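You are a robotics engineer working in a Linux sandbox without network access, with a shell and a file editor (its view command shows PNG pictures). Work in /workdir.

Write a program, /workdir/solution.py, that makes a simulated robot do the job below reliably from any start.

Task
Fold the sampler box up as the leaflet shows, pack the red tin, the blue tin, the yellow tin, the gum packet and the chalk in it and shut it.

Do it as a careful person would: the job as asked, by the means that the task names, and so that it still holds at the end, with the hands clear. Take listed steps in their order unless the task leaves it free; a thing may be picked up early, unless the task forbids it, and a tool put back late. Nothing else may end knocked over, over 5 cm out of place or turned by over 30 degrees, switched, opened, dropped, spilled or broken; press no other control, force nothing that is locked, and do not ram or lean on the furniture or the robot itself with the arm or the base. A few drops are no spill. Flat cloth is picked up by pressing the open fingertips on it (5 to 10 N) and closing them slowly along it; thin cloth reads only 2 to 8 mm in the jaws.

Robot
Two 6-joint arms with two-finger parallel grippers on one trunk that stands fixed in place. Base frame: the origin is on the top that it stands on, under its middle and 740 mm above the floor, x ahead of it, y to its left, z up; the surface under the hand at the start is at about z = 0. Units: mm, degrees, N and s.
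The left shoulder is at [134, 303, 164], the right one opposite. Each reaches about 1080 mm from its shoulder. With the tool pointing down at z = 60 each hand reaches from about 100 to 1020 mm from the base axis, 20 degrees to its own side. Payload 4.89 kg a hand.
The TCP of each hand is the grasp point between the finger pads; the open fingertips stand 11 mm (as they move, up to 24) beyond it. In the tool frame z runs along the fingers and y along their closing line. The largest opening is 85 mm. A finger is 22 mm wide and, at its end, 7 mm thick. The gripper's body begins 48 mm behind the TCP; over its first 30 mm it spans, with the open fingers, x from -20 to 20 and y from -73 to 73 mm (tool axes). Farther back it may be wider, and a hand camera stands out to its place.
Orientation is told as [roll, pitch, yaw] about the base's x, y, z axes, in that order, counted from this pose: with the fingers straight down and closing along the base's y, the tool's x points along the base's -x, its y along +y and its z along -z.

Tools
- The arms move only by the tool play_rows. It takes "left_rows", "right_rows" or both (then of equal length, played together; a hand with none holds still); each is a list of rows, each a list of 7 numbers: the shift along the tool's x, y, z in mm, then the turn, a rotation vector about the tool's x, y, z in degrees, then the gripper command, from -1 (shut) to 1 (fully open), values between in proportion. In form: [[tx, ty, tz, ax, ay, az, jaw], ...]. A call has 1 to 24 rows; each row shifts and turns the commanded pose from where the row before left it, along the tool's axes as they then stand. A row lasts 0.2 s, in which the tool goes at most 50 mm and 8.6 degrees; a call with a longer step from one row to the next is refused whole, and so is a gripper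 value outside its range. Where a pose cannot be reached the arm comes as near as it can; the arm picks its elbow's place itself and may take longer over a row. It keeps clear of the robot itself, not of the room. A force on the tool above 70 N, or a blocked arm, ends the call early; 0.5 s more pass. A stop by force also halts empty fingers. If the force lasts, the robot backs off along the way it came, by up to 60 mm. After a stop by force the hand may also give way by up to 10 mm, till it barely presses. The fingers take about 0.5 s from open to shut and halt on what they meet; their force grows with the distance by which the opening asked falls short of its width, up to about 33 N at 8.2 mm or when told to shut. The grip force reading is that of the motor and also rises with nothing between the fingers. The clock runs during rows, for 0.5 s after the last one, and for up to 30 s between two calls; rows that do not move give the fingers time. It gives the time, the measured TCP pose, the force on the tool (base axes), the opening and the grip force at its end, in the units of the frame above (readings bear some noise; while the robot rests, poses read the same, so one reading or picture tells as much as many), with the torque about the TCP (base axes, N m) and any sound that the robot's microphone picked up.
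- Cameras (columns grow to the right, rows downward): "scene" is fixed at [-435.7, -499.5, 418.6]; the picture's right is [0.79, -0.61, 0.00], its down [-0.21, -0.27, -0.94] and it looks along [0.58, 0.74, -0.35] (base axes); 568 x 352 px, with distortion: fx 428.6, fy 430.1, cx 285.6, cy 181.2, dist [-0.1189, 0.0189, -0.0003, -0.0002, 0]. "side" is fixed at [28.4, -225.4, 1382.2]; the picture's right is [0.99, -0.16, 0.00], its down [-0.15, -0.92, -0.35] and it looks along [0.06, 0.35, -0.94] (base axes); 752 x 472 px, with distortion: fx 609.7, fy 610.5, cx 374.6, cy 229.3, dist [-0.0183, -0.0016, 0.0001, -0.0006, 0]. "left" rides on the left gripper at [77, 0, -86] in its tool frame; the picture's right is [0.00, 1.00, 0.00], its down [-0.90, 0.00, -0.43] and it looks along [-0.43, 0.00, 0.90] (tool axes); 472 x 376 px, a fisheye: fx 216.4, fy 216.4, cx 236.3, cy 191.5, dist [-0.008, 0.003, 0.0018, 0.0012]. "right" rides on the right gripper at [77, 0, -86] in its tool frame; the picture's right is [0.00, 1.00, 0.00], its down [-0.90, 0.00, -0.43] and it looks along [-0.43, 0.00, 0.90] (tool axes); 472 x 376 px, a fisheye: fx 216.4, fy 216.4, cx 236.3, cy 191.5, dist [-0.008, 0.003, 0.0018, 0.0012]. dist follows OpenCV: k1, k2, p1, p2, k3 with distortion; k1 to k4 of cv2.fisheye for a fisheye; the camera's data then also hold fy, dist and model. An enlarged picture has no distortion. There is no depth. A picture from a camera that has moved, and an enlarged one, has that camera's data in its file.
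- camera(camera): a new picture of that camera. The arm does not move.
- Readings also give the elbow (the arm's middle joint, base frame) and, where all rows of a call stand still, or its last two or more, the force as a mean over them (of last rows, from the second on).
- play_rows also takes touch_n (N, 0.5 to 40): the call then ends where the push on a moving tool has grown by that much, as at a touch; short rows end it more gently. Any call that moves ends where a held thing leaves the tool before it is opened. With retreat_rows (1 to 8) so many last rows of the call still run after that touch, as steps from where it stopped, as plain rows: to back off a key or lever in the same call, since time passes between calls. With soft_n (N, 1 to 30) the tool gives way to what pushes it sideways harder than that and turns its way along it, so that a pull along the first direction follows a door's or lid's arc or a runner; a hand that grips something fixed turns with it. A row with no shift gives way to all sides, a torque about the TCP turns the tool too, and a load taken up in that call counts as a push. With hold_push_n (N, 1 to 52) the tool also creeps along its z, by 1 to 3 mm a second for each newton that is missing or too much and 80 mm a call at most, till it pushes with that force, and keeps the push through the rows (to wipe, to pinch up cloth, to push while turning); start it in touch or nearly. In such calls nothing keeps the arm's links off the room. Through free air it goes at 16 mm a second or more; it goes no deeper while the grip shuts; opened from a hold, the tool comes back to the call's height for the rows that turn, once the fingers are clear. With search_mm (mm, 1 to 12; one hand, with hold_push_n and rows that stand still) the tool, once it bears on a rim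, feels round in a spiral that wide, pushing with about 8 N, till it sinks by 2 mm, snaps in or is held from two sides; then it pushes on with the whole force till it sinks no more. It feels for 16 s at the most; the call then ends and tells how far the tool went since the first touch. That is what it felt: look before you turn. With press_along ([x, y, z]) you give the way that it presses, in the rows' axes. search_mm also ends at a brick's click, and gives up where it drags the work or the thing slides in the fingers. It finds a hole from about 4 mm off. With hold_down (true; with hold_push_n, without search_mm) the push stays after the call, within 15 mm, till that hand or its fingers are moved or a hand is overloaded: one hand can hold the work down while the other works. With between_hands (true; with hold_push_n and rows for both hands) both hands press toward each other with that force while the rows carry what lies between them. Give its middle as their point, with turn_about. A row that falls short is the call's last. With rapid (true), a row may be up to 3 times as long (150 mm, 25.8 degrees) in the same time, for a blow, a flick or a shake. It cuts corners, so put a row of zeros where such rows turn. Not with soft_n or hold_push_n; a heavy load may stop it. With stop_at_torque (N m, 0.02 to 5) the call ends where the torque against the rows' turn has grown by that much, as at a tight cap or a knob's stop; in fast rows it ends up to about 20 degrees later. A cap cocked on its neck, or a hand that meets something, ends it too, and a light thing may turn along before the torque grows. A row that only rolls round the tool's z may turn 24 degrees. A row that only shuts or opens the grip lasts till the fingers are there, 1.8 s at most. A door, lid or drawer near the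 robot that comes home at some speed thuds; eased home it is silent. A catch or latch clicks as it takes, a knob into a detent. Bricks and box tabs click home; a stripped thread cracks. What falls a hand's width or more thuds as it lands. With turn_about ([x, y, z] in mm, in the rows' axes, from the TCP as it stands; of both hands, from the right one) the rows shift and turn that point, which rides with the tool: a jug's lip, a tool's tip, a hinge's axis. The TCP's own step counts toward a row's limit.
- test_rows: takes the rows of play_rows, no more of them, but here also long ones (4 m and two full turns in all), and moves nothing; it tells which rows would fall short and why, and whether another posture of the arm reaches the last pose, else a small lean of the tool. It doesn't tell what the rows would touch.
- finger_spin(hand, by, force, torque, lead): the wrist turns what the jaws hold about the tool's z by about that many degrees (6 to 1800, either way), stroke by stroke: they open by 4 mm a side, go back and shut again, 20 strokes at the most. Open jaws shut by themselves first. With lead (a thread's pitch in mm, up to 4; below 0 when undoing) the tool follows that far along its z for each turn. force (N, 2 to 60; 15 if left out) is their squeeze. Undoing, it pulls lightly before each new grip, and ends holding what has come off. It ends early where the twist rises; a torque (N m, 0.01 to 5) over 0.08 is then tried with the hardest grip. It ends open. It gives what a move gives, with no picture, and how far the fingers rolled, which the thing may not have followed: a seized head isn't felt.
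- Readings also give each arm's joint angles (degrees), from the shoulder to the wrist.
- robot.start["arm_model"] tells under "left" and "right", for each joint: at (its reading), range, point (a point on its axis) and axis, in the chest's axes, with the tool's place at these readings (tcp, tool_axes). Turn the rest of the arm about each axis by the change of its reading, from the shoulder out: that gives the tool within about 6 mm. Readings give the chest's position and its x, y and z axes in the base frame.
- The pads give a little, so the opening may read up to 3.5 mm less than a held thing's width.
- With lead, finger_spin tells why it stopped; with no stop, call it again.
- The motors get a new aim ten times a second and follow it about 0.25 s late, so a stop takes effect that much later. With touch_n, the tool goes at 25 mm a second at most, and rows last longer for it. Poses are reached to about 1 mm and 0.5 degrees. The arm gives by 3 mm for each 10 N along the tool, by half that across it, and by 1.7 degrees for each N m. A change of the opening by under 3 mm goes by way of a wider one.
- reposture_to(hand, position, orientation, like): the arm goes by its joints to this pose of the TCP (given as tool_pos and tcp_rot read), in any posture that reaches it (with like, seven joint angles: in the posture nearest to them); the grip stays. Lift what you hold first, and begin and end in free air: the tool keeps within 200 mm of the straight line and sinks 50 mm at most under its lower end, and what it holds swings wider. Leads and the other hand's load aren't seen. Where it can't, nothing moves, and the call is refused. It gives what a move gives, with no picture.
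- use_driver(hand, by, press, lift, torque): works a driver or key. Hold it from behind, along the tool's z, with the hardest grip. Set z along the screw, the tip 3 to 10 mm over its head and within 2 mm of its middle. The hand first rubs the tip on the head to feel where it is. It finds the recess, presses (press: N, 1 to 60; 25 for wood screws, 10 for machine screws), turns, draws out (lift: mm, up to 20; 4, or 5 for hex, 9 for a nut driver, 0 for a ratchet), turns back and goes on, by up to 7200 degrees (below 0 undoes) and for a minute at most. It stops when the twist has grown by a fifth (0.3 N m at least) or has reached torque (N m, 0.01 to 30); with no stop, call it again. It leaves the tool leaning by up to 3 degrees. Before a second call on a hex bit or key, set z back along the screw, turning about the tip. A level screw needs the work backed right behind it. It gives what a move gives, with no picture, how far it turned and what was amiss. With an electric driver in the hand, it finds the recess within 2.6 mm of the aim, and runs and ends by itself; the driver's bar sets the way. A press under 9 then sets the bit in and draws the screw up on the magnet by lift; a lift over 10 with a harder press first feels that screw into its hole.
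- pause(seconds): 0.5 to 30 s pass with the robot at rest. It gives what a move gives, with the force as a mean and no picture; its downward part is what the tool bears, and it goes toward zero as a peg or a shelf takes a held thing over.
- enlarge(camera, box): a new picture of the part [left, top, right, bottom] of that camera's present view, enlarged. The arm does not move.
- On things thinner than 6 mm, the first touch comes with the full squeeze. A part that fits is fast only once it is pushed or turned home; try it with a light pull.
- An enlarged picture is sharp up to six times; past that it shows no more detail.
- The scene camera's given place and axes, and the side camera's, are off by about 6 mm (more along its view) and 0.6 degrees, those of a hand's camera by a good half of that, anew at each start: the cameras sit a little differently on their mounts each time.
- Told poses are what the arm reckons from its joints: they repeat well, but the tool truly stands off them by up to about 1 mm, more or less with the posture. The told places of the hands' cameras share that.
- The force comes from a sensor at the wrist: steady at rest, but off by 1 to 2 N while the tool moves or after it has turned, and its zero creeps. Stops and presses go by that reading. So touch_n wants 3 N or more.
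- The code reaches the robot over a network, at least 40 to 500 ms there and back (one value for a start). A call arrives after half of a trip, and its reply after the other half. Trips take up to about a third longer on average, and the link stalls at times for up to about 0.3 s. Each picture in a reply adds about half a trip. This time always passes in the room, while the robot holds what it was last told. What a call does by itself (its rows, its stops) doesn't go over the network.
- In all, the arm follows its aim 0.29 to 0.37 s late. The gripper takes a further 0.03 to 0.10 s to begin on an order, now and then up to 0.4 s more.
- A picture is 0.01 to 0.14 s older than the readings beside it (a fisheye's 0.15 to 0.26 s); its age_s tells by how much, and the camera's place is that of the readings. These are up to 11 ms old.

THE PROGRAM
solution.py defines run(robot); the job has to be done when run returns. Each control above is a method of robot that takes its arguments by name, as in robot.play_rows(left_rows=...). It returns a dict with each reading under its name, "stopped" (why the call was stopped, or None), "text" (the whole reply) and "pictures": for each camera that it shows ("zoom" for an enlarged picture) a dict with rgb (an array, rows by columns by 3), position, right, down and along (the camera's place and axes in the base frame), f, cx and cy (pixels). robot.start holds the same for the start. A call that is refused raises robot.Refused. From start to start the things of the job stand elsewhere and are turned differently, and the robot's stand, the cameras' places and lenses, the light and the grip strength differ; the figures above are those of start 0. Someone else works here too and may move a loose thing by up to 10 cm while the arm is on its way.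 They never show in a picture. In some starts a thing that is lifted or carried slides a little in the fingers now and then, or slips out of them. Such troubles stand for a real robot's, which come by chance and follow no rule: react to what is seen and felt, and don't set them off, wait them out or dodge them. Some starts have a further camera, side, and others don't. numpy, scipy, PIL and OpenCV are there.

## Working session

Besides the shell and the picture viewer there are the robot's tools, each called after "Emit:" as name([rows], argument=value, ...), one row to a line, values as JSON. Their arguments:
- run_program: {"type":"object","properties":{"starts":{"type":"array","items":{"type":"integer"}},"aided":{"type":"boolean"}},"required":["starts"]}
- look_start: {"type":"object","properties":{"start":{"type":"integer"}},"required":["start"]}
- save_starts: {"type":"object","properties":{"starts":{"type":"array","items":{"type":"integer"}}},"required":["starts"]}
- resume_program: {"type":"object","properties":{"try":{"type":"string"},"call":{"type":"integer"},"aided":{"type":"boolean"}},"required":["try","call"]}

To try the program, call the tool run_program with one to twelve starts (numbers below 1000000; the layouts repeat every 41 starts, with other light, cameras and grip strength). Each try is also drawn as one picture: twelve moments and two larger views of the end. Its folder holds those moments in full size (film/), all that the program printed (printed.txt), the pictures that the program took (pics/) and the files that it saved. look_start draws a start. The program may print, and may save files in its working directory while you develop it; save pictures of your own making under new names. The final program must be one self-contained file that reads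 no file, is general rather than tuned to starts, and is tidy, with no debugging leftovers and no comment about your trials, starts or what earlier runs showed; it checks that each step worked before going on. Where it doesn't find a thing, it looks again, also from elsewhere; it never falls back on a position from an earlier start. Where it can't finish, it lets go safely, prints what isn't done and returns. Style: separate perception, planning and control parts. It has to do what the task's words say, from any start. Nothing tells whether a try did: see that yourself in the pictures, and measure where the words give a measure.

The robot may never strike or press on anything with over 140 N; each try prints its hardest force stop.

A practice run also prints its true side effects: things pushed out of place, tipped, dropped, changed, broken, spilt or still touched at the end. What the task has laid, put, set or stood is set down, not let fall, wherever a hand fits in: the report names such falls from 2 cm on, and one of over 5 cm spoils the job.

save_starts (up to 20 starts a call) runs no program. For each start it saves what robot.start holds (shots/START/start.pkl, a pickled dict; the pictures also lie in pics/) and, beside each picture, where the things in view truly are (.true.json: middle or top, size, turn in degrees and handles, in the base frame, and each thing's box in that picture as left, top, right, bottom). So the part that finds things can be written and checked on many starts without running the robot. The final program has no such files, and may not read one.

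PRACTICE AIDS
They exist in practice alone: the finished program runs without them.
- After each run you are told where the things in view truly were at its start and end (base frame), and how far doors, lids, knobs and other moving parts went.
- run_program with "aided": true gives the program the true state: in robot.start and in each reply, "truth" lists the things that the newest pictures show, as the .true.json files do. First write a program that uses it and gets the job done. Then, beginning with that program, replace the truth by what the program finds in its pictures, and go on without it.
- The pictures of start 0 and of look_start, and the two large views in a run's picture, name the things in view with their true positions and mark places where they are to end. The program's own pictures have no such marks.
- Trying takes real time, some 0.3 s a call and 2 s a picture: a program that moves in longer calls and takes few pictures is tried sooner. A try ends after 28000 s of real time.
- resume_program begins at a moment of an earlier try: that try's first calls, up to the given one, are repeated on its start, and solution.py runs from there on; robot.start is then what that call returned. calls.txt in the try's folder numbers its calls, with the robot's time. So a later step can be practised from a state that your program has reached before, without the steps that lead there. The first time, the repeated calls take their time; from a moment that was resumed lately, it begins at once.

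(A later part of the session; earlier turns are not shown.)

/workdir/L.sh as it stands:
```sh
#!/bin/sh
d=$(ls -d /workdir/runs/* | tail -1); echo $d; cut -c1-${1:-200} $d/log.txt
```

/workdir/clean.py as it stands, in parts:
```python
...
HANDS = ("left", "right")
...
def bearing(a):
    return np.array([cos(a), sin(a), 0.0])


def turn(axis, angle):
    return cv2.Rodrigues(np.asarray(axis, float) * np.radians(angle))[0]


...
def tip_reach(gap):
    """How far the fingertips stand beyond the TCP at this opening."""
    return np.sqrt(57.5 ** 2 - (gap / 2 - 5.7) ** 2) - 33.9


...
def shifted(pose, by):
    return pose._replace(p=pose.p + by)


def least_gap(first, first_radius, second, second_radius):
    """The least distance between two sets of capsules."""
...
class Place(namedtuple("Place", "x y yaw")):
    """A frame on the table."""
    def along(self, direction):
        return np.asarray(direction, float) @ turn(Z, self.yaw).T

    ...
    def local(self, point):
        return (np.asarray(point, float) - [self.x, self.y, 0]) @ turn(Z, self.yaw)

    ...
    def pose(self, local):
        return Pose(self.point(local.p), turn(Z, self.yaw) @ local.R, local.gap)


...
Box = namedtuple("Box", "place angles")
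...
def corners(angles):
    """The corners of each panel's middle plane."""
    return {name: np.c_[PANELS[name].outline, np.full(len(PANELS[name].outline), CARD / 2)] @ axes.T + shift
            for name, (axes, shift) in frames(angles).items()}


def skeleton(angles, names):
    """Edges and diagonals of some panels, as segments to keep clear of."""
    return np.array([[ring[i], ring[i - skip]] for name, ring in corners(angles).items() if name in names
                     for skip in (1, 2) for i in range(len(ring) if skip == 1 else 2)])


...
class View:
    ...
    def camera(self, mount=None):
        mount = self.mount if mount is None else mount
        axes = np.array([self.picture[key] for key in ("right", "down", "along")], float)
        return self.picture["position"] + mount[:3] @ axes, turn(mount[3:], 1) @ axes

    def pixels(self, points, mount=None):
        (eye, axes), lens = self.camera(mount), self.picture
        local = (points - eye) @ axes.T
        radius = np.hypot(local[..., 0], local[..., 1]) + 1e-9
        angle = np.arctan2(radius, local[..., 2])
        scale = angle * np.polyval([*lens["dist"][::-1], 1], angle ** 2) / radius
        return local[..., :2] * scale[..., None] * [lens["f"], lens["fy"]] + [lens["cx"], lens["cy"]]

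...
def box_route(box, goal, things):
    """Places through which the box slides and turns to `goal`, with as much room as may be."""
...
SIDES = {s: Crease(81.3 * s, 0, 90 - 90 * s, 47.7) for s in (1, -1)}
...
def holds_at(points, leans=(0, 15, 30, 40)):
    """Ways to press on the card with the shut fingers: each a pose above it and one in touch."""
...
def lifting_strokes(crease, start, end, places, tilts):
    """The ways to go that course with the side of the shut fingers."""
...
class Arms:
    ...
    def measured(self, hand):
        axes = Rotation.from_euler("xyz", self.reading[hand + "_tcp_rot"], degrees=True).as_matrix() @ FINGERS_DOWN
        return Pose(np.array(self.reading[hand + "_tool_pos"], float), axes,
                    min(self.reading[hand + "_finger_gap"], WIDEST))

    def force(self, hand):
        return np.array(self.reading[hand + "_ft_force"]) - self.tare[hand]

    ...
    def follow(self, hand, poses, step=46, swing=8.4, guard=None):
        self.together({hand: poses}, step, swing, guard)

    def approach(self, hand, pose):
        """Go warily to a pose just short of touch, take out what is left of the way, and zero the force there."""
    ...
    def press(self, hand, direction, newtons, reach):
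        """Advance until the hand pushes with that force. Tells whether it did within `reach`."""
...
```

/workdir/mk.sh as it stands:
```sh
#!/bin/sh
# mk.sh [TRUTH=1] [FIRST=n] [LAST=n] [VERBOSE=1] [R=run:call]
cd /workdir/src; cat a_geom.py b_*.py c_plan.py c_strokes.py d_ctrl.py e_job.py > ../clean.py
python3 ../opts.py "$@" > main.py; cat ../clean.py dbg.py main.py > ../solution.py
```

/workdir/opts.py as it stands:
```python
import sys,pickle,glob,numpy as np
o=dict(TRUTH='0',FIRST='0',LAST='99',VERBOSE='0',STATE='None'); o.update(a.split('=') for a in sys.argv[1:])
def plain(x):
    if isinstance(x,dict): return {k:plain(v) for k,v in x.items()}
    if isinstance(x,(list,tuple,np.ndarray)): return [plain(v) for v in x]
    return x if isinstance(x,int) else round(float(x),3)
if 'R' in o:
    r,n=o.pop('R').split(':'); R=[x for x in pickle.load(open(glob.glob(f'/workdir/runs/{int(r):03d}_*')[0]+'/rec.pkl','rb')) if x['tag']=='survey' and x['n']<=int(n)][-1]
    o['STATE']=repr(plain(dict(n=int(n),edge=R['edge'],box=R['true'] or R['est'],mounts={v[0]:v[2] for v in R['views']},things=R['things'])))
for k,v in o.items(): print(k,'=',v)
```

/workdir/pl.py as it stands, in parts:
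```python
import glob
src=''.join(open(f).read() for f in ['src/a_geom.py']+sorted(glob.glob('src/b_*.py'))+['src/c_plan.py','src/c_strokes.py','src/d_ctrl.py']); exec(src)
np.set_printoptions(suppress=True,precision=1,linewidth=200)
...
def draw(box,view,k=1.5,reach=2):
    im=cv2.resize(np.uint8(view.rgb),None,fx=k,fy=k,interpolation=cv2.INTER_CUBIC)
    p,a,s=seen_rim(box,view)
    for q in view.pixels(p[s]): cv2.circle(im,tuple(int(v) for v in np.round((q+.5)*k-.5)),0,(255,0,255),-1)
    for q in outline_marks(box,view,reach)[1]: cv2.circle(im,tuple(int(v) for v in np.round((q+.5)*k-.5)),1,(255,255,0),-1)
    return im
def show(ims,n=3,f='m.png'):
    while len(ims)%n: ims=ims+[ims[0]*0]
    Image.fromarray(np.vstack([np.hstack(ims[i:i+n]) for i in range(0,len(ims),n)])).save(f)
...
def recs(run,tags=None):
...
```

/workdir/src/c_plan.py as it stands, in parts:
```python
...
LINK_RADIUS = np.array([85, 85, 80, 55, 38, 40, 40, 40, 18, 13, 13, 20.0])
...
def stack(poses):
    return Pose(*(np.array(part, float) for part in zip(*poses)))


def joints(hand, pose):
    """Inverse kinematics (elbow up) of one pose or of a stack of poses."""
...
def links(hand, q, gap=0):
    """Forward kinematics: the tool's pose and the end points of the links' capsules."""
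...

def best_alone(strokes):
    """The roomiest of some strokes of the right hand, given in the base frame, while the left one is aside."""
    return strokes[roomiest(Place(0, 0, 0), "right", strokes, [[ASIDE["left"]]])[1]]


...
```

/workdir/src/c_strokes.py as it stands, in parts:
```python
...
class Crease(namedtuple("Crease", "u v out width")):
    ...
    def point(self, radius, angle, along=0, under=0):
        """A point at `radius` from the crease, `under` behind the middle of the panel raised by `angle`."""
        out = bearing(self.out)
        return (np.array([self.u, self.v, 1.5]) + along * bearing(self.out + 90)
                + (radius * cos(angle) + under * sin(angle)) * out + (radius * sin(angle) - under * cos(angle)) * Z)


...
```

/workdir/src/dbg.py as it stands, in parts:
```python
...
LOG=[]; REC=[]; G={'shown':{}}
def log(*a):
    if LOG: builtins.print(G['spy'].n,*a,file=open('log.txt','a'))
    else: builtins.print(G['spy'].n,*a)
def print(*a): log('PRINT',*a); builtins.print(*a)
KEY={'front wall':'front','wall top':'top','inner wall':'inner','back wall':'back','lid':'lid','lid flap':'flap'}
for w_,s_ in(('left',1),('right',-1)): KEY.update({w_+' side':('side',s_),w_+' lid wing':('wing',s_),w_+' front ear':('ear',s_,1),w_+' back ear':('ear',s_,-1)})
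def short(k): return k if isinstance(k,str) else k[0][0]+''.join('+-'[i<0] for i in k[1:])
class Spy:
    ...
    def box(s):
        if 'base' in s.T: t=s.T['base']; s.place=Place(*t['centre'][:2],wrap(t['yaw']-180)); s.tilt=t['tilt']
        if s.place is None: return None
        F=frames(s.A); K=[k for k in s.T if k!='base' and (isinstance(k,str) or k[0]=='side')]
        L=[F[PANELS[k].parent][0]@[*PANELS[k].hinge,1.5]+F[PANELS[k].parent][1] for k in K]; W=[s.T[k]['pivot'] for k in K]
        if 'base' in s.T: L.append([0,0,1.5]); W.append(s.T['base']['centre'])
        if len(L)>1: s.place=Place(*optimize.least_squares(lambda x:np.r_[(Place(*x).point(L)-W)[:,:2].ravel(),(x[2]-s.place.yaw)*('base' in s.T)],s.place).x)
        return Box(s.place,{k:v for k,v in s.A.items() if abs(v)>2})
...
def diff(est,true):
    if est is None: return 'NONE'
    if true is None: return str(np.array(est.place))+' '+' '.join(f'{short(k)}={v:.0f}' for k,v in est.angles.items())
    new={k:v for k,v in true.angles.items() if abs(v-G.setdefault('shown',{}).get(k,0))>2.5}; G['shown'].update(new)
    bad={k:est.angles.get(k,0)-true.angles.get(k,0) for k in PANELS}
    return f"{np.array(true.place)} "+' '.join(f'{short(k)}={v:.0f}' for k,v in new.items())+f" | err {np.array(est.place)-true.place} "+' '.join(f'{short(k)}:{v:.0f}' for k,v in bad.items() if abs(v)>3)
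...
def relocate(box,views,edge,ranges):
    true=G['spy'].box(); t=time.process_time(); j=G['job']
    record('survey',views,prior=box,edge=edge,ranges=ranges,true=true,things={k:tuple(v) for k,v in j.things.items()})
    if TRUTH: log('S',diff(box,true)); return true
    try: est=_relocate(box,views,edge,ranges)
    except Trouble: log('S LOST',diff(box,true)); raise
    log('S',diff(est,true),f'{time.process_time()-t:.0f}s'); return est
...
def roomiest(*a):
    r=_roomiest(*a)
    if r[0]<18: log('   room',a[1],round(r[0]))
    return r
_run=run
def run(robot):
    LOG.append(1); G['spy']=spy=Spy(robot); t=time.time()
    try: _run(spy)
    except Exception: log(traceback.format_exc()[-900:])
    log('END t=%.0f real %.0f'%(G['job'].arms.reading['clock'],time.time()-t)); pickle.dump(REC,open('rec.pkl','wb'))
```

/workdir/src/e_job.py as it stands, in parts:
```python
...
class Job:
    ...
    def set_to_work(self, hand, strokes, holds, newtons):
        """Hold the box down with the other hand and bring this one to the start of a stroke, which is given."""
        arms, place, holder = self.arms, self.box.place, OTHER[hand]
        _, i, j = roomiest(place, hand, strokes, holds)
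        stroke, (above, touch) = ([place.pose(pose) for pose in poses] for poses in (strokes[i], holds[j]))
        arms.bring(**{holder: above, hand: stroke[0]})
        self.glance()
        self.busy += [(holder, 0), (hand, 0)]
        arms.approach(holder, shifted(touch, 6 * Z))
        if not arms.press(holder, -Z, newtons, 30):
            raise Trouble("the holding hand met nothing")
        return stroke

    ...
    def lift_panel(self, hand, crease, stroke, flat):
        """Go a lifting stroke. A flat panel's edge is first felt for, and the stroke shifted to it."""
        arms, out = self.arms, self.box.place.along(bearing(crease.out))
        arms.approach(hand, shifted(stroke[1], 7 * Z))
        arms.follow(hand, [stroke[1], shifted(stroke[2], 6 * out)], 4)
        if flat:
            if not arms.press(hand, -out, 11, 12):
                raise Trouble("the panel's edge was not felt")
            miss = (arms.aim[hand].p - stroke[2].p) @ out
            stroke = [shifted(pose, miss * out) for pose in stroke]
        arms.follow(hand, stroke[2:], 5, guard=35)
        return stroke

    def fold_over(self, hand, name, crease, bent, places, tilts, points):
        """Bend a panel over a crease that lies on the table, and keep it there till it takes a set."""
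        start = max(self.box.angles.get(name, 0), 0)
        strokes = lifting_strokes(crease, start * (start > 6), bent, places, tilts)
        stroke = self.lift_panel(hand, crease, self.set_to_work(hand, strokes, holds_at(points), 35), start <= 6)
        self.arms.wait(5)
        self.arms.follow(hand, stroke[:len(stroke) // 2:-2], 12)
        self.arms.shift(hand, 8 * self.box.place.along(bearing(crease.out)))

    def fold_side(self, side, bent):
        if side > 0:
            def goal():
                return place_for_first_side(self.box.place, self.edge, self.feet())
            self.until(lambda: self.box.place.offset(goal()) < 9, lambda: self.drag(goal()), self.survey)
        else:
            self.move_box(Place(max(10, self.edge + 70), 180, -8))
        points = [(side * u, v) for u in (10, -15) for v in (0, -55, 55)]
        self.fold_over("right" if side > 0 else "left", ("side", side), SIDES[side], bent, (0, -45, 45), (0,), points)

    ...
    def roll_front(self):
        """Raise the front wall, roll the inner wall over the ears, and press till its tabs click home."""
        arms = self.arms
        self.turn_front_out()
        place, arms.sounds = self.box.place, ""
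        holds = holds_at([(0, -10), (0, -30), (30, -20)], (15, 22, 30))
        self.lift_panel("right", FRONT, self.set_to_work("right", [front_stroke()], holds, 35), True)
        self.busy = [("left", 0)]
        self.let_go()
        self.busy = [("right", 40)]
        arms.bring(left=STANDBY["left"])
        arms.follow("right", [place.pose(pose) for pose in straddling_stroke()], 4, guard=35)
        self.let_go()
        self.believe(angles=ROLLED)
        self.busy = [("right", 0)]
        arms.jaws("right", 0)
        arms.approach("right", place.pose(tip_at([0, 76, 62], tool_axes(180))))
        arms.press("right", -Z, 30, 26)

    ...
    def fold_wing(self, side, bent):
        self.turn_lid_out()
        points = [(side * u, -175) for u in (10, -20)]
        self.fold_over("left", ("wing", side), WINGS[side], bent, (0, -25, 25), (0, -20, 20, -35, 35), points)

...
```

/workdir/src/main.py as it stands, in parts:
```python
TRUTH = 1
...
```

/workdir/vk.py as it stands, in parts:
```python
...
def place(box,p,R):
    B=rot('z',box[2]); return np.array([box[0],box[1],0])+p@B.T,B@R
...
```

Emit:
run_program(starts=[1], aided=true)

```text
start 1: the program ran to its end; ended at 685 s after 430 calls; force stops 0; side effects: none; picture: runs/035_start1/film.png
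truly, at the start (base frame, mm): sampler box middle [95.0, 220.0, 2.0], turned -172.0 degrees; tin middle [295.0, 159.0, 18.0], turned 81.0 degrees; sampler box inside top [95.0, 218.0, 3.0], turned -172.0 degrees; tin middle [288.0, 228.0, 18.0], turned 96.0 degrees; tin middle [280.0, 298.0, 18.0], turned 111.0 degrees; gum packet middle [272.0, 375.0, 18.0], turned 96.0 degrees; chalk middle [263.0, 457.0, 18.0], turned 96.0 degrees; leaflet middle [489.0, 220.0, 133.0], turned -95.0 degrees; painting t-shirt middle [88.0, 674.0, 38.0], its own corners (two of the hem, then the upper outer ends) [[80.0, 754.0, 6.0], [91.0, 682.0, 5.0], [-10.0, 625.0, 5.0], [164.0, 729.0, 5.0]], the middle of its top edge [64.0, 586.0, 12.0], 20% lying open; basket middle [79.0, 678.0, 35.0], turned 180.0 degrees; tube socket middle [359.0, -230.0, 21.0], turned -90.0 degrees; sampler box left lid wing middle [219.0, 26.0, 2.0], turned to 0.0 degrees (shut 90.0, open 0.0); yoke middle [284.0, -222.0, 16.0], turned -90.0 degrees; sampler box left back ear middle [214.0, 130.0, 2.0], turned to 0.0 degrees (shut 90.0, open 0.0); empty paint tube middle [189.0, -198.0, 45.0], turned -90.0 degrees; sampler box lid flap middle [138.0, -79.0, 2.0], turned to 0.0 degrees (shut 90.0, open 0.0)
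truly, at the end (base frame, mm): sampler box middle [47.0, 158.0, 2.0], turned -172.0 degrees; tin middle [295.0, 159.0, 18.0], turned 81.0 degrees; sampler box inside top [47.0, 156.0, 3.0], turned -172.0 degrees; tin middle [288.0, 228.0, 18.0], turned 96.0 degrees; tin middle [280.0, 298.0, 18.0], turned 111.0 degrees; gum packet middle [272.0, 375.0, 18.0], turned 96.0 degrees; chalk middle [263.0, 457.0, 18.0], turned 96.0 degrees; sampler box left side middle [152.0, 173.0, 2.0], turned to 0.1 degrees (shut 90.0, open 0.0); sampler box right front ear middle [-72.0, 249.0, 2.0], turned to 0.0 degrees (shut 90.0, open 0.0); sampler box left back ear middle [166.0, 68.0, 2.0], turned to 0.3 degrees (shut 90.0, open 0.0); sampler box right side middle [-57.0, 143.0, 2.0], turned to 0.2 degrees (shut 90.0, open 0.0); sampler box left front ear middle [136.0, 279.0, 2.0], turned to 0.0 degrees (shut 90.0, open 0.0); order board middle [279.0, 308.0, 7.0], turned 96.0 degrees; sampler box back wall middle [62.0, 53.0, 2.0], turned to -0.0 degrees (shut 90.0, open 0.0); sampler box front wall middle [32.0, 262.0, 2.0], turned to 0.2 degrees (shut 90.0, open 0.0); sampler box wall top middle [28.0, 290.0, 2.0], turned to -0.0 degrees (shut 90.0, open 0.0)
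truly, parts that move: sampler box left lid wing turns from 90 (shut) to 0 (open) degrees: 0 at the start, 0 to 0.2 on the way, 0.2 at the end; sampler box left back ear turns from 90 (shut) to 0 (open) degrees: 0 at the start, 0 to 0.3 on the way, 0.3 at the end; sampler box lid flap turns from 90 (shut) to 0 (open) degrees: 0 at the start, 0 to 0 on the way, 0 at the end; sampler box left side turns from 90 (shut) to 0 (open) degrees: 0 at the start, 0 to 0.3 on the way, 0.1 at the end; sampler box back wall turns from 90 (shut) to 0 (open) degrees: -0 at the start, -0 to -0 on the way, -0 at the end; sampler box lid turns from 90 (shut) to 0 (open) degrees: 0 at the start, 0 to 0 on the way, 0 at the end; sampler box left front ear turns from 90 (shut) to 0 (open) degrees: -0 at the start, -0 to -0 on the way, 0 at the end; sampler box right back ear turns from 90 (shut) to 0 (open) degrees: 0 at the start, 0 to 0.3 on the way, 0.3 at the end
Trying again: the wall is not in the jaws
Trying again: the wall is not in the jaws
Trying again: the wall is not in the jaws
Trying again: the wall is not in the jaws
Trying again: it has not worked in several tries
Trying again: the wall is not in the jaws
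Trying again: the wall is not in the jaws
Trying again: the wall is not in the jaws
Trying again: the wall is not in the jaws
Trying again: it has not worked in several tries
Trying again: the wall is not in the jaws
Trying again: the wall is not in the jaws
Trying again: the wall is not in the jaws
Trying again: the wall is not in the jaws
Trying again: it has not worked in several tries
Trying again: the wall is not in the jaws
Trying again: the wall is not in the jaws
Trying again: the wall is not in the jaws
Trying again: the wall is not in the jaws
Trying again: it has not worked in several tries
Gave up: it has not worked in several tries. Not done: fold up the sides and their ears; lock the front wall; crease the lid; pack the red tin; pack the blue tin; pack the yellow tin; pack the gum packet; pack the chalk; shut the lid
```

```bash
cd /workdir; ./L.sh 170
```

```text
/workdir/runs/035_start1
0 STEP find the blank t=0
38 BLANK [ 95.1 219.5   8.1]  | err [-1.2  0.3  0.3]  edge -98.0 [-0.7  1.7  3.2 -0.2  0.2 -0. ] [-0.4 -1.5  1.5  0.2 -0.   0.3]
38 STEP find the things t=74
41 STEP fold up the sides and their ears t=83
57    press r 14 went 12.1 F [-1.4 -3.3 14.4] True
65 S [ 48.3 168.4   9.6]  | err [  1.7 -13.4  -1.4] 
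78    press r 14 went 10.4 F [-1.2 -3.7 12.7] True
86 S [ 49.4 158.7   9.4]  | err [ 0.6 -3.7  0.2] 
99    press l 35 went 15.8 F [ 0.4  9.3 34.3] True
109    press r 11 went 5.5 F [10.8  0.   4.1] True
123 S [ 47.2 157.6   8.1]  | err [2.2 1.1 1.3] s+:82
128   GLANCE says moved 0
134 PRINT Trying again: the wall is not in the jaws
142 S [ 47.2 157.6   8.1]  | err [0. 0. 0.] s+:82
147   GLANCE says moved 0
152 PRINT Trying again: the wall is not in the jaws
160 S [ 47.2 157.6   8.1]  | err [0. 0. 0.] s+:82
165   GLANCE says moved 0
169 PRINT Trying again: the wall is not in the jaws
177 S [ 47.2 157.6   8.1]  | err [0. 0. 0.] s+:82
182   GLANCE says moved 0
188 PRINT Trying again: the wall is not in the jaws
196 S [ 47.2 157.6   8.1]  | err [0. 0. 0.] s+:82
196 PRINT Trying again: it has not worked in several tries
201 S [ 47.2 157.6   8.1]  | err [0. 0. 0.] s+:82
206   GLANCE says moved 0
210 PRINT Trying again: the wall is not in the jaws
218 S [ 47.2 157.6   8.1]  | err [0. 0. 0.] s+:82
223   GLANCE says moved 0
226 PRINT Trying again: the wall is not in the jaws
234 S [ 47.2 157.6   8.1]  | err [0. 0. 0.] s+:82
239   GLANCE says moved 0
245 PRINT Trying again: the wall is not in the jaws
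253 S [ 47.2 157.6   8.1]  | err [0. 0. 0.] s+:82
258   GLANCE says moved 0
264 PRINT Trying again: the wall is not in the jaws
272 S [ 47.2 157.6   8.1]  | err [0. 0. 0.] s+:82
272 PRINT Trying again: it has not worked in several tries
277 S [ 47.2 157.6   8.1]  | err [0. 0. 0.] s+:82
282   GLANCE says moved 0
286 PRINT Trying again: the wall is not in the jaws
294 S [ 47.2 157.6   8.1]  | err [0. 0. 0.] s+:82
299   GLANCE says moved 0
305 PRINT Trying again: the wall is not in the jaws
313 S [ 47.2 157.6   8.1]  | err [0. 0. 0.] s+:82
318   GLANCE says moved 0
322 PRINT Trying again: the wall is not in the jaws
330 S [ 47.2 157.6   8.1]  | err [0. 0. 0.] s+:82
335   GLANCE says moved 0
340 PRINT Trying again: the wall is not in the jaws
348 S [ 47.2 157.6   8.1]  | err [0. 0. 0.] s+:82
348 PRINT Trying again: it has not worked in several tries
353 S [ 47.2 157.6   8.1]  | err [0. 0. 0.] s+:82
358   GLANCE says moved 0
364 PRINT Trying again: the wall is not in the jaws
372 S [ 47.2 157.6   8.1]  | err [0. 0. 0.] s+:82
377   GLANCE says moved 0
381 PRINT Trying again: the wall is not in the jaws
389 S [ 47.2 157.6   8.1]  | err [0. 0. 0.] s+:82
394   GLANCE says moved 0
398 PRINT Trying again: the wall is not in the jaws
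406 S [ 47.2 157.6   8.1]  | err [0. 0. 0.] s+:82
411   GLANCE says moved 0
415 PRINT Trying again: the wall is not in the jaws
423 S [ 47.2 157.6   8.1]  | err [0. 0. 0.] s+:82
423 PRINT Trying again: it has not worked in several tries
428 S [ 47.2 157.6   8.1]  | err [0. 0. 0.] s+:82
428 PRINT Gave up: it has not worked in several tries. Not done: fold up the sides and their ears; lock the front wall; crease the lid; pack the red tin; pack the blue ti
430 END t=685 real 539
```

```bash
cd /workdir && sed -n 99,116p runs/035_start1/calls.txt | tr '\n' ';'; grep -n -A12 "^def lifting_course" runs/022_start0/solution.py
```

```text
99 183.0 s play_rows;100 186.8 s play_rows;101 188.0 s play_rows;102 189.3 s play_rows;103 190.5 s play_rows;104 191.9 s pause;105 193.7 s play_rows;106 194.9 s play_rows;107 196.1 s play_rows;108 197.3 s play_rows;109 198.5 s play_rows;110 204.4 s play_rows;111 207.0 s play_rows;112 212.8 s pause;113 215.4 s play_rows;114 216.7 s play_rows;115 218.5 s play_rows;116 219.9 s play_rows;307:def lifting_course(crease, end, along=0):
308-    """Where the edge of a finger goes that bears on a panel's edge, takes it up and pushes it on to `end`."""
309-    points = [crease.point(crease.width + 8, 0, along) + HOVER * Z]
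310-    for angle in np.linspace(0, end, int(end * crease.width / 230) + 2):
311-        bite = np.interp(angle, [0, 20, 55, 80], [4, 7, 8, 11])
312-        points.append(crease.point(crease.width - bite, angle, along, np.interp(angle, [0, 60], [2.5, 1.5])))
313-    return points
314-
315-
316-def lifting_strokes(crease, end, places, tilts=(0,)):
317-    """The ways to go that course with the side of the shut fingers."""
318-    strokes = []
319-    for tilt, along, flip in itertools.product(tilts, places, (180, 0)):
```

```bash
cd /workdir && cat >> opts.py <<'E'
if o.get('EXP'): print(open('/workdir/exp.py').read()); print("Job.steps=lambda s:[('exp',lambda:exp(s,s.arms))]")
E
python3 - <<'E'
p='/workdir/src/dbg.py'; s=open(p).read()
s=s.replace("if TRUTH: log('S',diff(box,true)); return true","if TRUTH: log('S',diff(box,true)); return Box(true.place,{**{k:0 for k in box.angles},**true.angles})")
s=s.replace("_run=run\n","""def say(h,tag=''):
    arms=G['job'].arms; place=G['job'].box.place; m=arms.measured(h); B=turn(Z,place.yaw)
    log('  ',tag,h[0],'tip',place.local(m.p+m.R[:,2]*tip_reach(m.gap)),'err',(m.p-arms.aim[h].p)@B,'F',arms.force(h)@B,'gap',m.gap)
def tru(cams=HANDS):
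    for c in cams: G['spy'].camera(camera=c)
    b=G['spy'].box(); log('  T',diff(b,b).split('|')[0])
_run=run
""")
s=s.replace("def print(*a): log('PRINT',*a); builtins.print(*a)","""def print(*a):
    log('PRINT',*a); G['prints']=G.get('prints',0)+1
    if LOG and G['prints']>MAXFAIL: raise SystemError('enough')""").replace("    except Exception: log(trace","    except SystemError: pass\n    except Exception: log(trace")
open(p,'w').write(s)
E
sed -i "s/STATE='None')/STATE='None',MAXFAIL='3')/" opts.py
cat > exp.py <<'E'
def exp(j,arms):
    h='right'; place=j.box.place; crease=SIDES[1]; out=place.along(bearing(crease.out))
    for k in HANDS: arms.aim[k]=arms.aim[k]._replace(gap=0)
    S=lifting_strokes(crease,0,148,(0,-45,45),(0,)); _,i,_=roomiest(place,h,S,holds_at([(u,v) for u in(10,-15) for v in(0,-55,55)])); stroke=[place.pose(p) for p in S[i]]; log(i)
    arms.approach(h,shifted(stroke[1],7*Z)); say(h)
    arms.follow(h,[stroke[1],shifted(stroke[2],6*out)],4); say(h)
    arms.press(h,-out,11,12); say(h); miss=(arms.aim[h].p-stroke[2].p)@out; stroke=[shifted(p,miss*out) for p in stroke]
    for k in range(2,10,2):
        arms.follow(h,stroke[k:k+2],5,guard=35); say(h); tru(['right'])
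    say('left')
E
./mk.sh TRUTH=1 R=35:99 EXP=1
```

```text
(no output)
```

Emit:
resume_program(try="035_start1", call=99, aided=true)

```text
start 1: the program ran to its end; ended at 203 s after 15 calls; force stops 0; side effects: sampler is still touched; picture: runs/036_start1/film.png
truly, at the start (base frame, mm): sampler box middle [95.0, 220.0, 2.0], turned -172.0 degrees; tin middle [295.0, 159.0, 18.0], turned 81.0 degrees; sampler box inside top [95.0, 218.0, 3.0], turned -172.0 degrees; tin middle [288.0, 228.0, 18.0], turned 96.0 degrees; tin middle [280.0, 298.0, 18.0], turned 111.0 degrees; gum packet middle [272.0, 375.0, 18.0], turned 96.0 degrees; chalk middle [263.0, 457.0, 18.0], turned 96.0 degrees; leaflet middle [489.0, 220.0, 133.0], turned -95.0 degrees; painting t-shirt middle [88.0, 674.0, 38.0], its own corners (two of the hem, then the upper outer ends) [[80.0, 754.0, 6.0], [91.0, 682.0, 5.0], [-10.0, 625.0, 5.0], [164.0, 729.0, 5.0]], the middle of its top edge [64.0, 586.0, 12.0], 20% lying open; basket middle [79.0, 678.0, 35.0], turned 180.0 degrees; tube socket middle [359.0, -230.0, 21.0], turned -90.0 degrees; sampler box left lid wing middle [219.0, 26.0, 2.0], turned to 0.0 degrees (shut 90.0, open 0.0); yoke middle [284.0, -222.0, 16.0], turned -90.0 degrees; sampler box left back ear middle [214.0, 130.0, 2.0], turned to 0.0 degrees (shut 90.0, open 0.0); empty paint tube middle [189.0, -198.0, 45.0], turned -90.0 degrees; sampler box lid flap middle [138.0, -79.0, 2.0], turned to 0.0 degrees (shut 90.0, open 0.0)
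truly, at the end (base frame, mm): sampler box middle [47.0, 157.0, 2.0], turned -172.0 degrees; tin middle [295.0, 159.0, 18.0], turned 81.0 degrees; sampler box inside top [47.0, 156.0, 3.0], turned -172.0 degrees; tin middle [288.0, 228.0, 18.0], turned 96.0 degrees; tin middle [280.0, 298.0, 18.0], turned 111.0 degrees; gum packet middle [272.0, 375.0, 18.0], turned 96.0 degrees; chalk middle [263.0, 457.0, 18.0], turned 96.0 degrees; sampler box front wall middle [32.0, 262.0, 2.0], turned to 0.2 degrees (shut 90.0, open 0.0); sampler box left side middle [151.0, 172.0, 3.0], turned to 3.6 degrees (shut 90.0, open 0.0); sampler box left back ear middle [166.0, 68.0, 3.0], turned to 0.3 degrees (shut 90.0, open 0.0); sampler box wall top middle [28.0, 289.0, 2.0], turned to 0.0 degrees (shut 90.0, open 0.0); sampler box inner wall middle [24.0, 316.0, 2.0], turned to 0.0 degrees (shut 90.0, open 0.0); sampler box left front ear middle [136.0, 279.0, 3.0], turned to 0.0 degrees (shut 90.0, open 0.0); sampler box right side middle [-58.0, 142.0, 2.0], turned to 0.2 degrees (shut 90.0, open 0.0); sampler box right front ear middle [-73.0, 248.0, 2.0], turned to 0.0 degrees (shut 90.0, open 0.0); sampler box back wall middle [62.0, 53.0, 2.0], turned to 0.0 degrees (shut 90.0, open 0.0)
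truly, parts that move: sampler box left lid wing turns from 90 (shut) to 0 (open) degrees: 0 at the start, 0 to 0.2 on the way, 0.2 at the end; sampler box left back ear turns from 90 (shut) to 0 (open) degrees: 0 at the start, 0 to 0.3 on the way, 0.3 at the end; sampler box lid flap turns from 90 (shut) to 0 (open) degrees: 0 at the start, 0 to 0 on the way, 0 at the end; sampler box left side turns from 90 (shut) to 0 (open) degrees: 0 at the start, 0 to 15.7 on the way, 3.6 at the end; sampler box back wall turns from 90 (shut) to 0 (open) degrees: -0 at the start, -0 to -0 on the way, 0 at the end; sampler box lid turns from 90 (shut) to 0 (open) degrees: 0 at the start, 0 to 0 on the way, 0 at the end; sampler box left front ear turns from 90 (shut) to 0 (open) degrees: -0 at the start, -0 to -0 on the way, 0 at the end; sampler box right back ear turns from 90 (shut) to 0 (open) degrees: 0 at the start, 0 to 0.3 on the way, 0.3 at the end
```

```bash
cd /workdir; ./L.sh 170
```

```text
/workdir/runs/036_start1
99 2
102     r tip [148.1 -45.3   6. ] err [ 0.  -0.3 -0. ] F [0. 0. 0.] gap 0.0
103     r tip [143.4 -44.8   0.5] err [1.2 0.2 1.5] F [ 3.1 -0.7  4. ] gap 0.0
106     r tip [140.1 -45.    0.6] err [ 2.8 -0.   1.6] F [9.8 0.6 4.1] gap 0.0
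107     r tip [139.1 -45.9   2.2] err [ 2.5 -0.8 -0.5] F [ 9.4 -2.3 -0.9] gap 0.0
108   T [ 48.8 157.9   9.2]  
109     r tip [137.4 -46.6   8.8] err [ 3.  -1.4 -0.8] F [10.1 -3.9 -1.9] gap 0.0
110   T [ 48.1 157.4   8.9] s+=10 
111     r tip [134.6 -46.1  15.7] err [ 2.9 -1.  -0.3] F [11.  -2.8 -1.5] gap 0.0
112   T [ 47.  157.2   8.3] s+=16 
113     r tip [128.1 -45.   22. ] err [-0.   0.1 -0.1] F [ 0.2 -0.  -0.3] gap 0.0
114   T [ 46.8 157.2   8.3] s+=4 
114     l tip [17.8 56.6  7.7] err [-1.4 -1.3 -0.1] F [-3.2  5.3 32.4] gap 0.0
114 PRINT The box is folded, packed and shut.
114 END t=203 real 27
```

```bash
cd /workdir && python3 - <<'E'
exec(open('/workdir/pl.py').read())
for s,h,P in((1,'right',[Place(49,158,9),Place(50,183,-6),Place(50,200,-30),Place(40,150,28),Place(90,170,0)]),(-1,'left',[Place(10,180,-8),Place(18,180,-8)])):
  for p in P:
    o=[]
    for v in(0,-25,25,-45,45):
        for us in((10,-15),(-35,)):
            r,i,j=roomiest(p,h,lifting_strokes(SIDES[s],0,148,(v*s,),(0,)),holds_at([(s*u,v+dv) for u in us for dv in(0,-20,20)])); o.append(round(r))
    print(s,np.array(p),o)
E
```

```text
1 [ 49 158   9] [20, 33, 23, 35, 15, 22, 26, 35, 11, 13]
1 [ 50 183  -6] [24, 30, 25, 35, 10, 23, 26, 35, 9, 15]
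1 [ 50 200 -30] [20, 27, 26, 35, 16, 25, 26, 33, 13, 20]
1 [ 40 150  28] [19, 19, 26, 27, 8, 11, 25, 25, 0, 7]
1 [ 90 170   0] [26, 35, 24, 35, 20, 25, 26, 35, 14, 24]
-1 [ 10 180  -8] [20, 20, 26, 35, 1, 1, 26, 35, -12, -12]
-1 [ 18 180  -8] [17, 17, 26, 35, -2, -2, 26, 35, -14, -14]
```

```bash
cd /workdir && python3 - <<'E'
p='src/c_strokes.py'; s=open(p).read()
s=s.replace("[0, 60], [2.5, 1.5]","[0, 60], [2, 1.5]").replace("[0, 20, 55, 80], [4, 7, 8, 11]","[0, 20, 55, 80], [5.5, 8.5, 9, 11]")
open(p,'w').write(s)
p='src/c_plan.py'; s=open(p).read()
s=s.replace('''def best_alone(''','''def clear_of_walls(box, hand, holds):
    """Those holds in which the hand does not lean on a panel that stands."""
    standing = [name for name, ring in corners(box.angles).items() if ring[:, 2].max() > 15]
    if not standing:
        return holds
    walls = box.place.point(skeleton(box.angles, standing))
    body = links(hand, joints(hand, box.place.pose(stack([hold[-1] for hold in holds]))))[1]
    room = least_gap(body[:, 7:], LINK_RADIUS[7:], walls, np.zeros(len(walls)))
    return [hold for hold, margin in zip(holds, room) if margin >= min(10, room.max())]


def best_alone(''')
open(p,'w').write(s)
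p='src/e_job.py'; s=open(p).read()
s=s.replace('''        _, i, j = roomiest(place, hand, strokes, holds)
''','''        holds = clear_of_walls(self.box, holder, holds)
        _, i, j = roomiest(place, hand, strokes, holds)
''')
s=s.replace("shifted(stroke[2], 6 * out)], 4)","shifted(stroke[2], 7 * out)], 4)").replace("-out, 11, 12)","-out, 15, 13)").replace("holds_at(points), 35)","holds_at(points), 42)").replace("holds, 35), True)","holds, 42), True)")
s=s.replace('''        points = [(side * u, v) for u in (10, -15) for v in (0, -55, 55)]
''','''        points = [(-side * u, v) for u in (15, 30) for v in (-30, -12)]
''').replace("bent, (0, -45, 45), (0,), points)","bent, (-30 * side,), (0,), points)")
s=s.replace("bent, (0, -25, 25), (0, -20","bent, (0,), (0, -20").replace("points = [(side * u, -175) for u in (10, -20)]","points = [(side * u, v) for v in (-195, -175) for u in (10, -20)]")
s=s.replace("newtons, 30):","newtons, 35):")
open(p,'w').write(s)
E
./mk.sh TRUTH=1 && (python3 dry.py 0 3 > d1.txt 2>&1 & python3 dry.py 7 28 > d2.txt 2>&1; wait; cat d1.txt d2.txt | grep -v "raise_lid\|room left 14\|folded, packed" | cut -c1-200)
```

```text
82    room right 14
87 TIGHT (12, 'both') ['move_box', 'carry']
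== start 0 calls 314 rows 2225 cpu 27
81    room right 14
86 TIGHT (12, 'both') ['move_box', 'carry']
== start 3 calls 313 rows 2228 cpu 23
143 TIGHT (11, 'left') ['fold_sides_and_ears', 'fold_ear']
== start 7 calls 316 rows 2295 cpu 21
35    room right 5
37    room right 5
39    room right 5
41    room right 5
== start 28 calls 44 rows 293 cpu 7
```

```bash
cd /workdir && ./mk.sh TRUTH=1 VERBOSE=1 R=35:86 FIRST=2 MAXFAIL=1
```

```text
(no output)
```

Emit:
resume_program(try="035_start1", call=86, aided=true)

```text
start 1: the program ran to its end; ended at 811 s after 316 calls; force stops 0; side effects: none; picture: runs/037_start1/film.png
truly, at the start (base frame, mm): sampler box middle [95.0, 220.0, 2.0], turned -172.0 degrees; tin middle [295.0, 159.0, 18.0], turned 81.0 degrees; sampler box inside top [95.0, 218.0, 3.0], turned -172.0 degrees; tin middle [288.0, 228.0, 18.0], turned 96.0 degrees; tin middle [280.0, 298.0, 18.0], turned 111.0 degrees; gum packet middle [272.0, 375.0, 18.0], turned 96.0 degrees; chalk middle [263.0, 457.0, 18.0], turned 96.0 degrees; leaflet middle [489.0, 220.0, 133.0], turned -95.0 degrees; painting t-shirt middle [88.0, 674.0, 38.0], its own corners (two of the hem, then the upper outer ends) [[80.0, 754.0, 6.0], [91.0, 682.0, 5.0], [-10.0, 625.0, 5.0], [164.0, 729.0, 5.0]], the middle of its top edge [64.0, 586.0, 12.0], 20% lying open; basket middle [79.0, 678.0, 35.0], turned 180.0 degrees; tube socket middle [359.0, -230.0, 21.0], turned -90.0 degrees; sampler box left lid wing middle [219.0, 26.0, 2.0], turned to 0.0 degrees (shut 90.0, open 0.0); yoke middle [284.0, -222.0, 16.0], turned -90.0 degrees; sampler box left back ear middle [214.0, 130.0, 2.0], turned to 0.0 degrees (shut 90.0, open 0.0); empty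 paint tube middle [189.0, -198.0, 45.0], turned -90.0 degrees; sampler box lid flap middle [138.0, -79.0, 2.0], turned to 0.0 degrees (shut 90.0, open 0.0)
truly, at the end (base frame, mm): sampler box middle [19.0, 187.0, 2.0], turned 84.0 degrees; tin middle [295.0, 159.0, 18.0], turned 81.0 degrees; sampler box inside top [17.0, 187.0, 3.0], turned 84.0 degrees; tin middle [288.0, 228.0, 18.0], turned 96.0 degrees; tin middle [280.0, 298.0, 18.0], turned 111.0 degrees; gum packet middle [272.0, 375.0, 18.0], turned 96.0 degrees; chalk middle [263.0, 457.0, 18.0], turned 96.0 degrees; sampler box right back ear middle [-56.0, 254.0, 30.0], turned to 83.6 degrees (shut 90.0, open 0.0); sampler box right front ear middle [105.0, 235.0, 30.0], turned to 85.2 degrees (shut 90.0, open 0.0); sampler box left front ear middle [93.0, 124.0, 28.0], turned to 86.5 degrees (shut 90.0, open 0.0); sampler box inner wall middle [178.0, 170.0, 2.0], turned to -0.0 degrees (shut 90.0, open 0.0); sampler box wall top middle [151.0, 173.0, 2.0], turned to -0.0 degrees (shut 90.0, open 0.0); sampler box back wall middle [-86.0, 198.0, 2.0], turned to -0.0 degrees (shut 90.0, open 0.0); sampler box front wall middle [124.0, 176.0, 2.0], turned to 0.7 degrees (shut 90.0, open 0.0); sampler box lid middle [-186.0, 209.0, -1.0], turned to -1.7 degrees (shut 90.0, open 0.0); sampler box right lid wing middle [-179.0, 304.0, -1.0], turned to 0.0 degrees (shut 90.0, open 0.0)
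truly, parts that move: sampler box left lid wing turns from 90 (shut) to 0 (open) degrees: 0 at the start, 0 to 0.2 on the way, 0.2 at the end; sampler box left back ear turns from 90 (shut) to 0 (open) degrees: 0 at the start, -140 to 0.3 on the way, -76.6 at the end; sampler box lid flap turns from 90 (shut) to 0 (open) degrees: 0 at the start, 0 to 0 on the way, 0 at the end; sampler box left side turns from 90 (shut) to 0 (open) degrees: 0 at the start, 0 to 139.8 on the way, 84.7 at the end; sampler box back wall turns from 90 (shut) to 0 (open) degrees: -0 at the start, -1.9 to 0.3 on the way, -0 at the end; sampler box lid turns from 90 (shut) to 0 (open) degrees: 0 at the start, -1.8 to 0 on the way, -1.7 at the end; sampler box left front ear turns from 90 (shut) to 0 (open) degrees: -0 at the start, -10.9 to 147.8 on the way, 86.5 at the end; sampler box right back ear turns from 90 (shut) to 0 (open) degrees: 0 at the start, -13.4 to 143.4 on the way, 83.6 at the end
```

```bash
cd /workdir; ./L.sh 170
```

```text
/workdir/runs/037_start1
86 STEP fold up the sides and their ears t=160
97    press l 42 went 16.9 F [ 2.3  7.7 36.2] True
106    press r 15 went 7.3 F [13.7  0.4  2. ] True
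120 S [ 47.7 157.7   9.3] s+=82 | err [1.7 1.  0.1] 
138 S [ 10.9 178.7  -7.7]  | err [-0.9  1.3 -0.3] 
152    press r 42 went 20.4 F [ -4.2 -10.5  36.9] True
159    press l 15 went 6.8 F [-12.8   2.8   0.7] True
173 S [ 12.  179.8  -7. ] s-=82 | err [-1.1 -1.1 -0.7] 
173    room right 13
192 S [ 18.  186.1 -96.1]  | err [-8.   1.9  0.1] 
202    press l 20 went 11.7 F [ 1.1  5.2 17.5] True
219 S [ 18.  185.6 -96. ] e+-=-78 e++=87 | err [ 0.   0.5 -0.1] e+-:78
232    press l 20 went 11.5 F [ 0.6  4.9 18.1] True
249 S [ 18.  185.6 -96. ] s+=85 e-+=85 | err [ 0. -0.  0.] 
263    press r 20 went 12.8 F [-1.4 -4.9 18. ] True
280 S [ 18.3 185.6 -96. ] e--=84 | err [-0.3 -0.   0. ] 
292    press r 20 went 12.6 F [-2.2 -4.2 18.1] True
309 S [ 18.4 186.  -96.2]  | err [-0.  -0.4  0.2] e+-:163
323    press r 20 went 12.6 F [-2.6 -4.2 18.1] True
340 S [ 18.8 186.4 -96. ]  | err [-0.5 -0.4 -0.2] e+-:163
352    press r 20 went 12.7 F [-2.2 -4.4 17.5] True
369 S [ 18.8 186.6 -96. ]  | err [-0.  -0.2  0. ] e+-:163
383    press r 20 went 13.1 F [-2.8 -4.1 17.9] True
400 S [ 19.  187.2 -96.1]  | err [-0.2 -0.7  0.1] e+-:163
400 PRINT Gave up: it has not worked in several tries. Not done: fold up the sides and their ears; lock the front wall; crease the lid; pack the red tin; pack the blue ti
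402 END t=811 real 500
```

```bash
cd /workdir && python3 - <<'E'
exec(open('/workdir/pl.py').read())
R=[r for r in recs(37,['survey']) if r['n'] in(173,192)]
ims=[]
for r in R:
    for v in r['V']():
        im=draw(r['prior'],v,1.5)
        for rad,z in((36,0),(50,0),(50,40)):
            for q in v.pixels(np.array([rad*bearing(a)+z*Z for a in range(0,360,10)])): cv2.circle(im,tuple(int(x) for x in q*1.5),1,(255,0,0) if rad==36 else (0,255,255),-1)
        ims.append(im)
show(ims,2)
b=R[0]['true']; T=[np.array(v[0]) for v in R[0]['things'].values()]
for p in box_route(b,Place(10,188,-96),T)[::2]: print(np.array(p),p.point([84,-133,0])[:2],np.linalg.norm(p.point([84,-133,0])).round(),np.linalg.norm(p.point([-87,138,0])-[60,420,0]).round(),np.linalg.norm(p.point([87,138,0])-[60,420,0]).round())
E
```

```text
[  5.  185.  -10.2] [64.1 39.2] 75.0 143.0 127.0
[-15.  195.  -16.6] [27.6 43.6] 52.0 137.0 127.0
[-30.  205.  -22.9] [-4.5 49.8] 50.0 128.0 129.0
[-40.  200.  -29.3] [-31.8  42.9] 53.0 122.0 149.0
[-50.  185.  -35.6] [-59.2  28. ] 65.0 124.0 178.0
[-55. 175. -42.] [-81.5  20. ] 84.0 121.0 205.0
[-55.  165.  -48.3] [-98.5  13.8] 100.0 120.0 233.0
[-55.  160.  -54.7] [-115.    14.6] 116.0 121.0 256.0
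[-45.  160.  -61.1] [-120.7   22.1] 123.0 120.0 275.0
[-35.  160.  -67.4] [-125.5   31.4] 129.0 127.0 295.0
[-25.  160.  -73.8] [-129.2   42.2] 136.0 140.0 313.0
[-15.  165.  -80.1] [-131.6   59.4] 144.0 153.0 326.0
[ -5.  175.  -86.5] [-132.6   83. ] 156.0 164.0 333.0
[  5.  185.  -92.8] [-132.   107.7] 170.0 178.0 338.0
```

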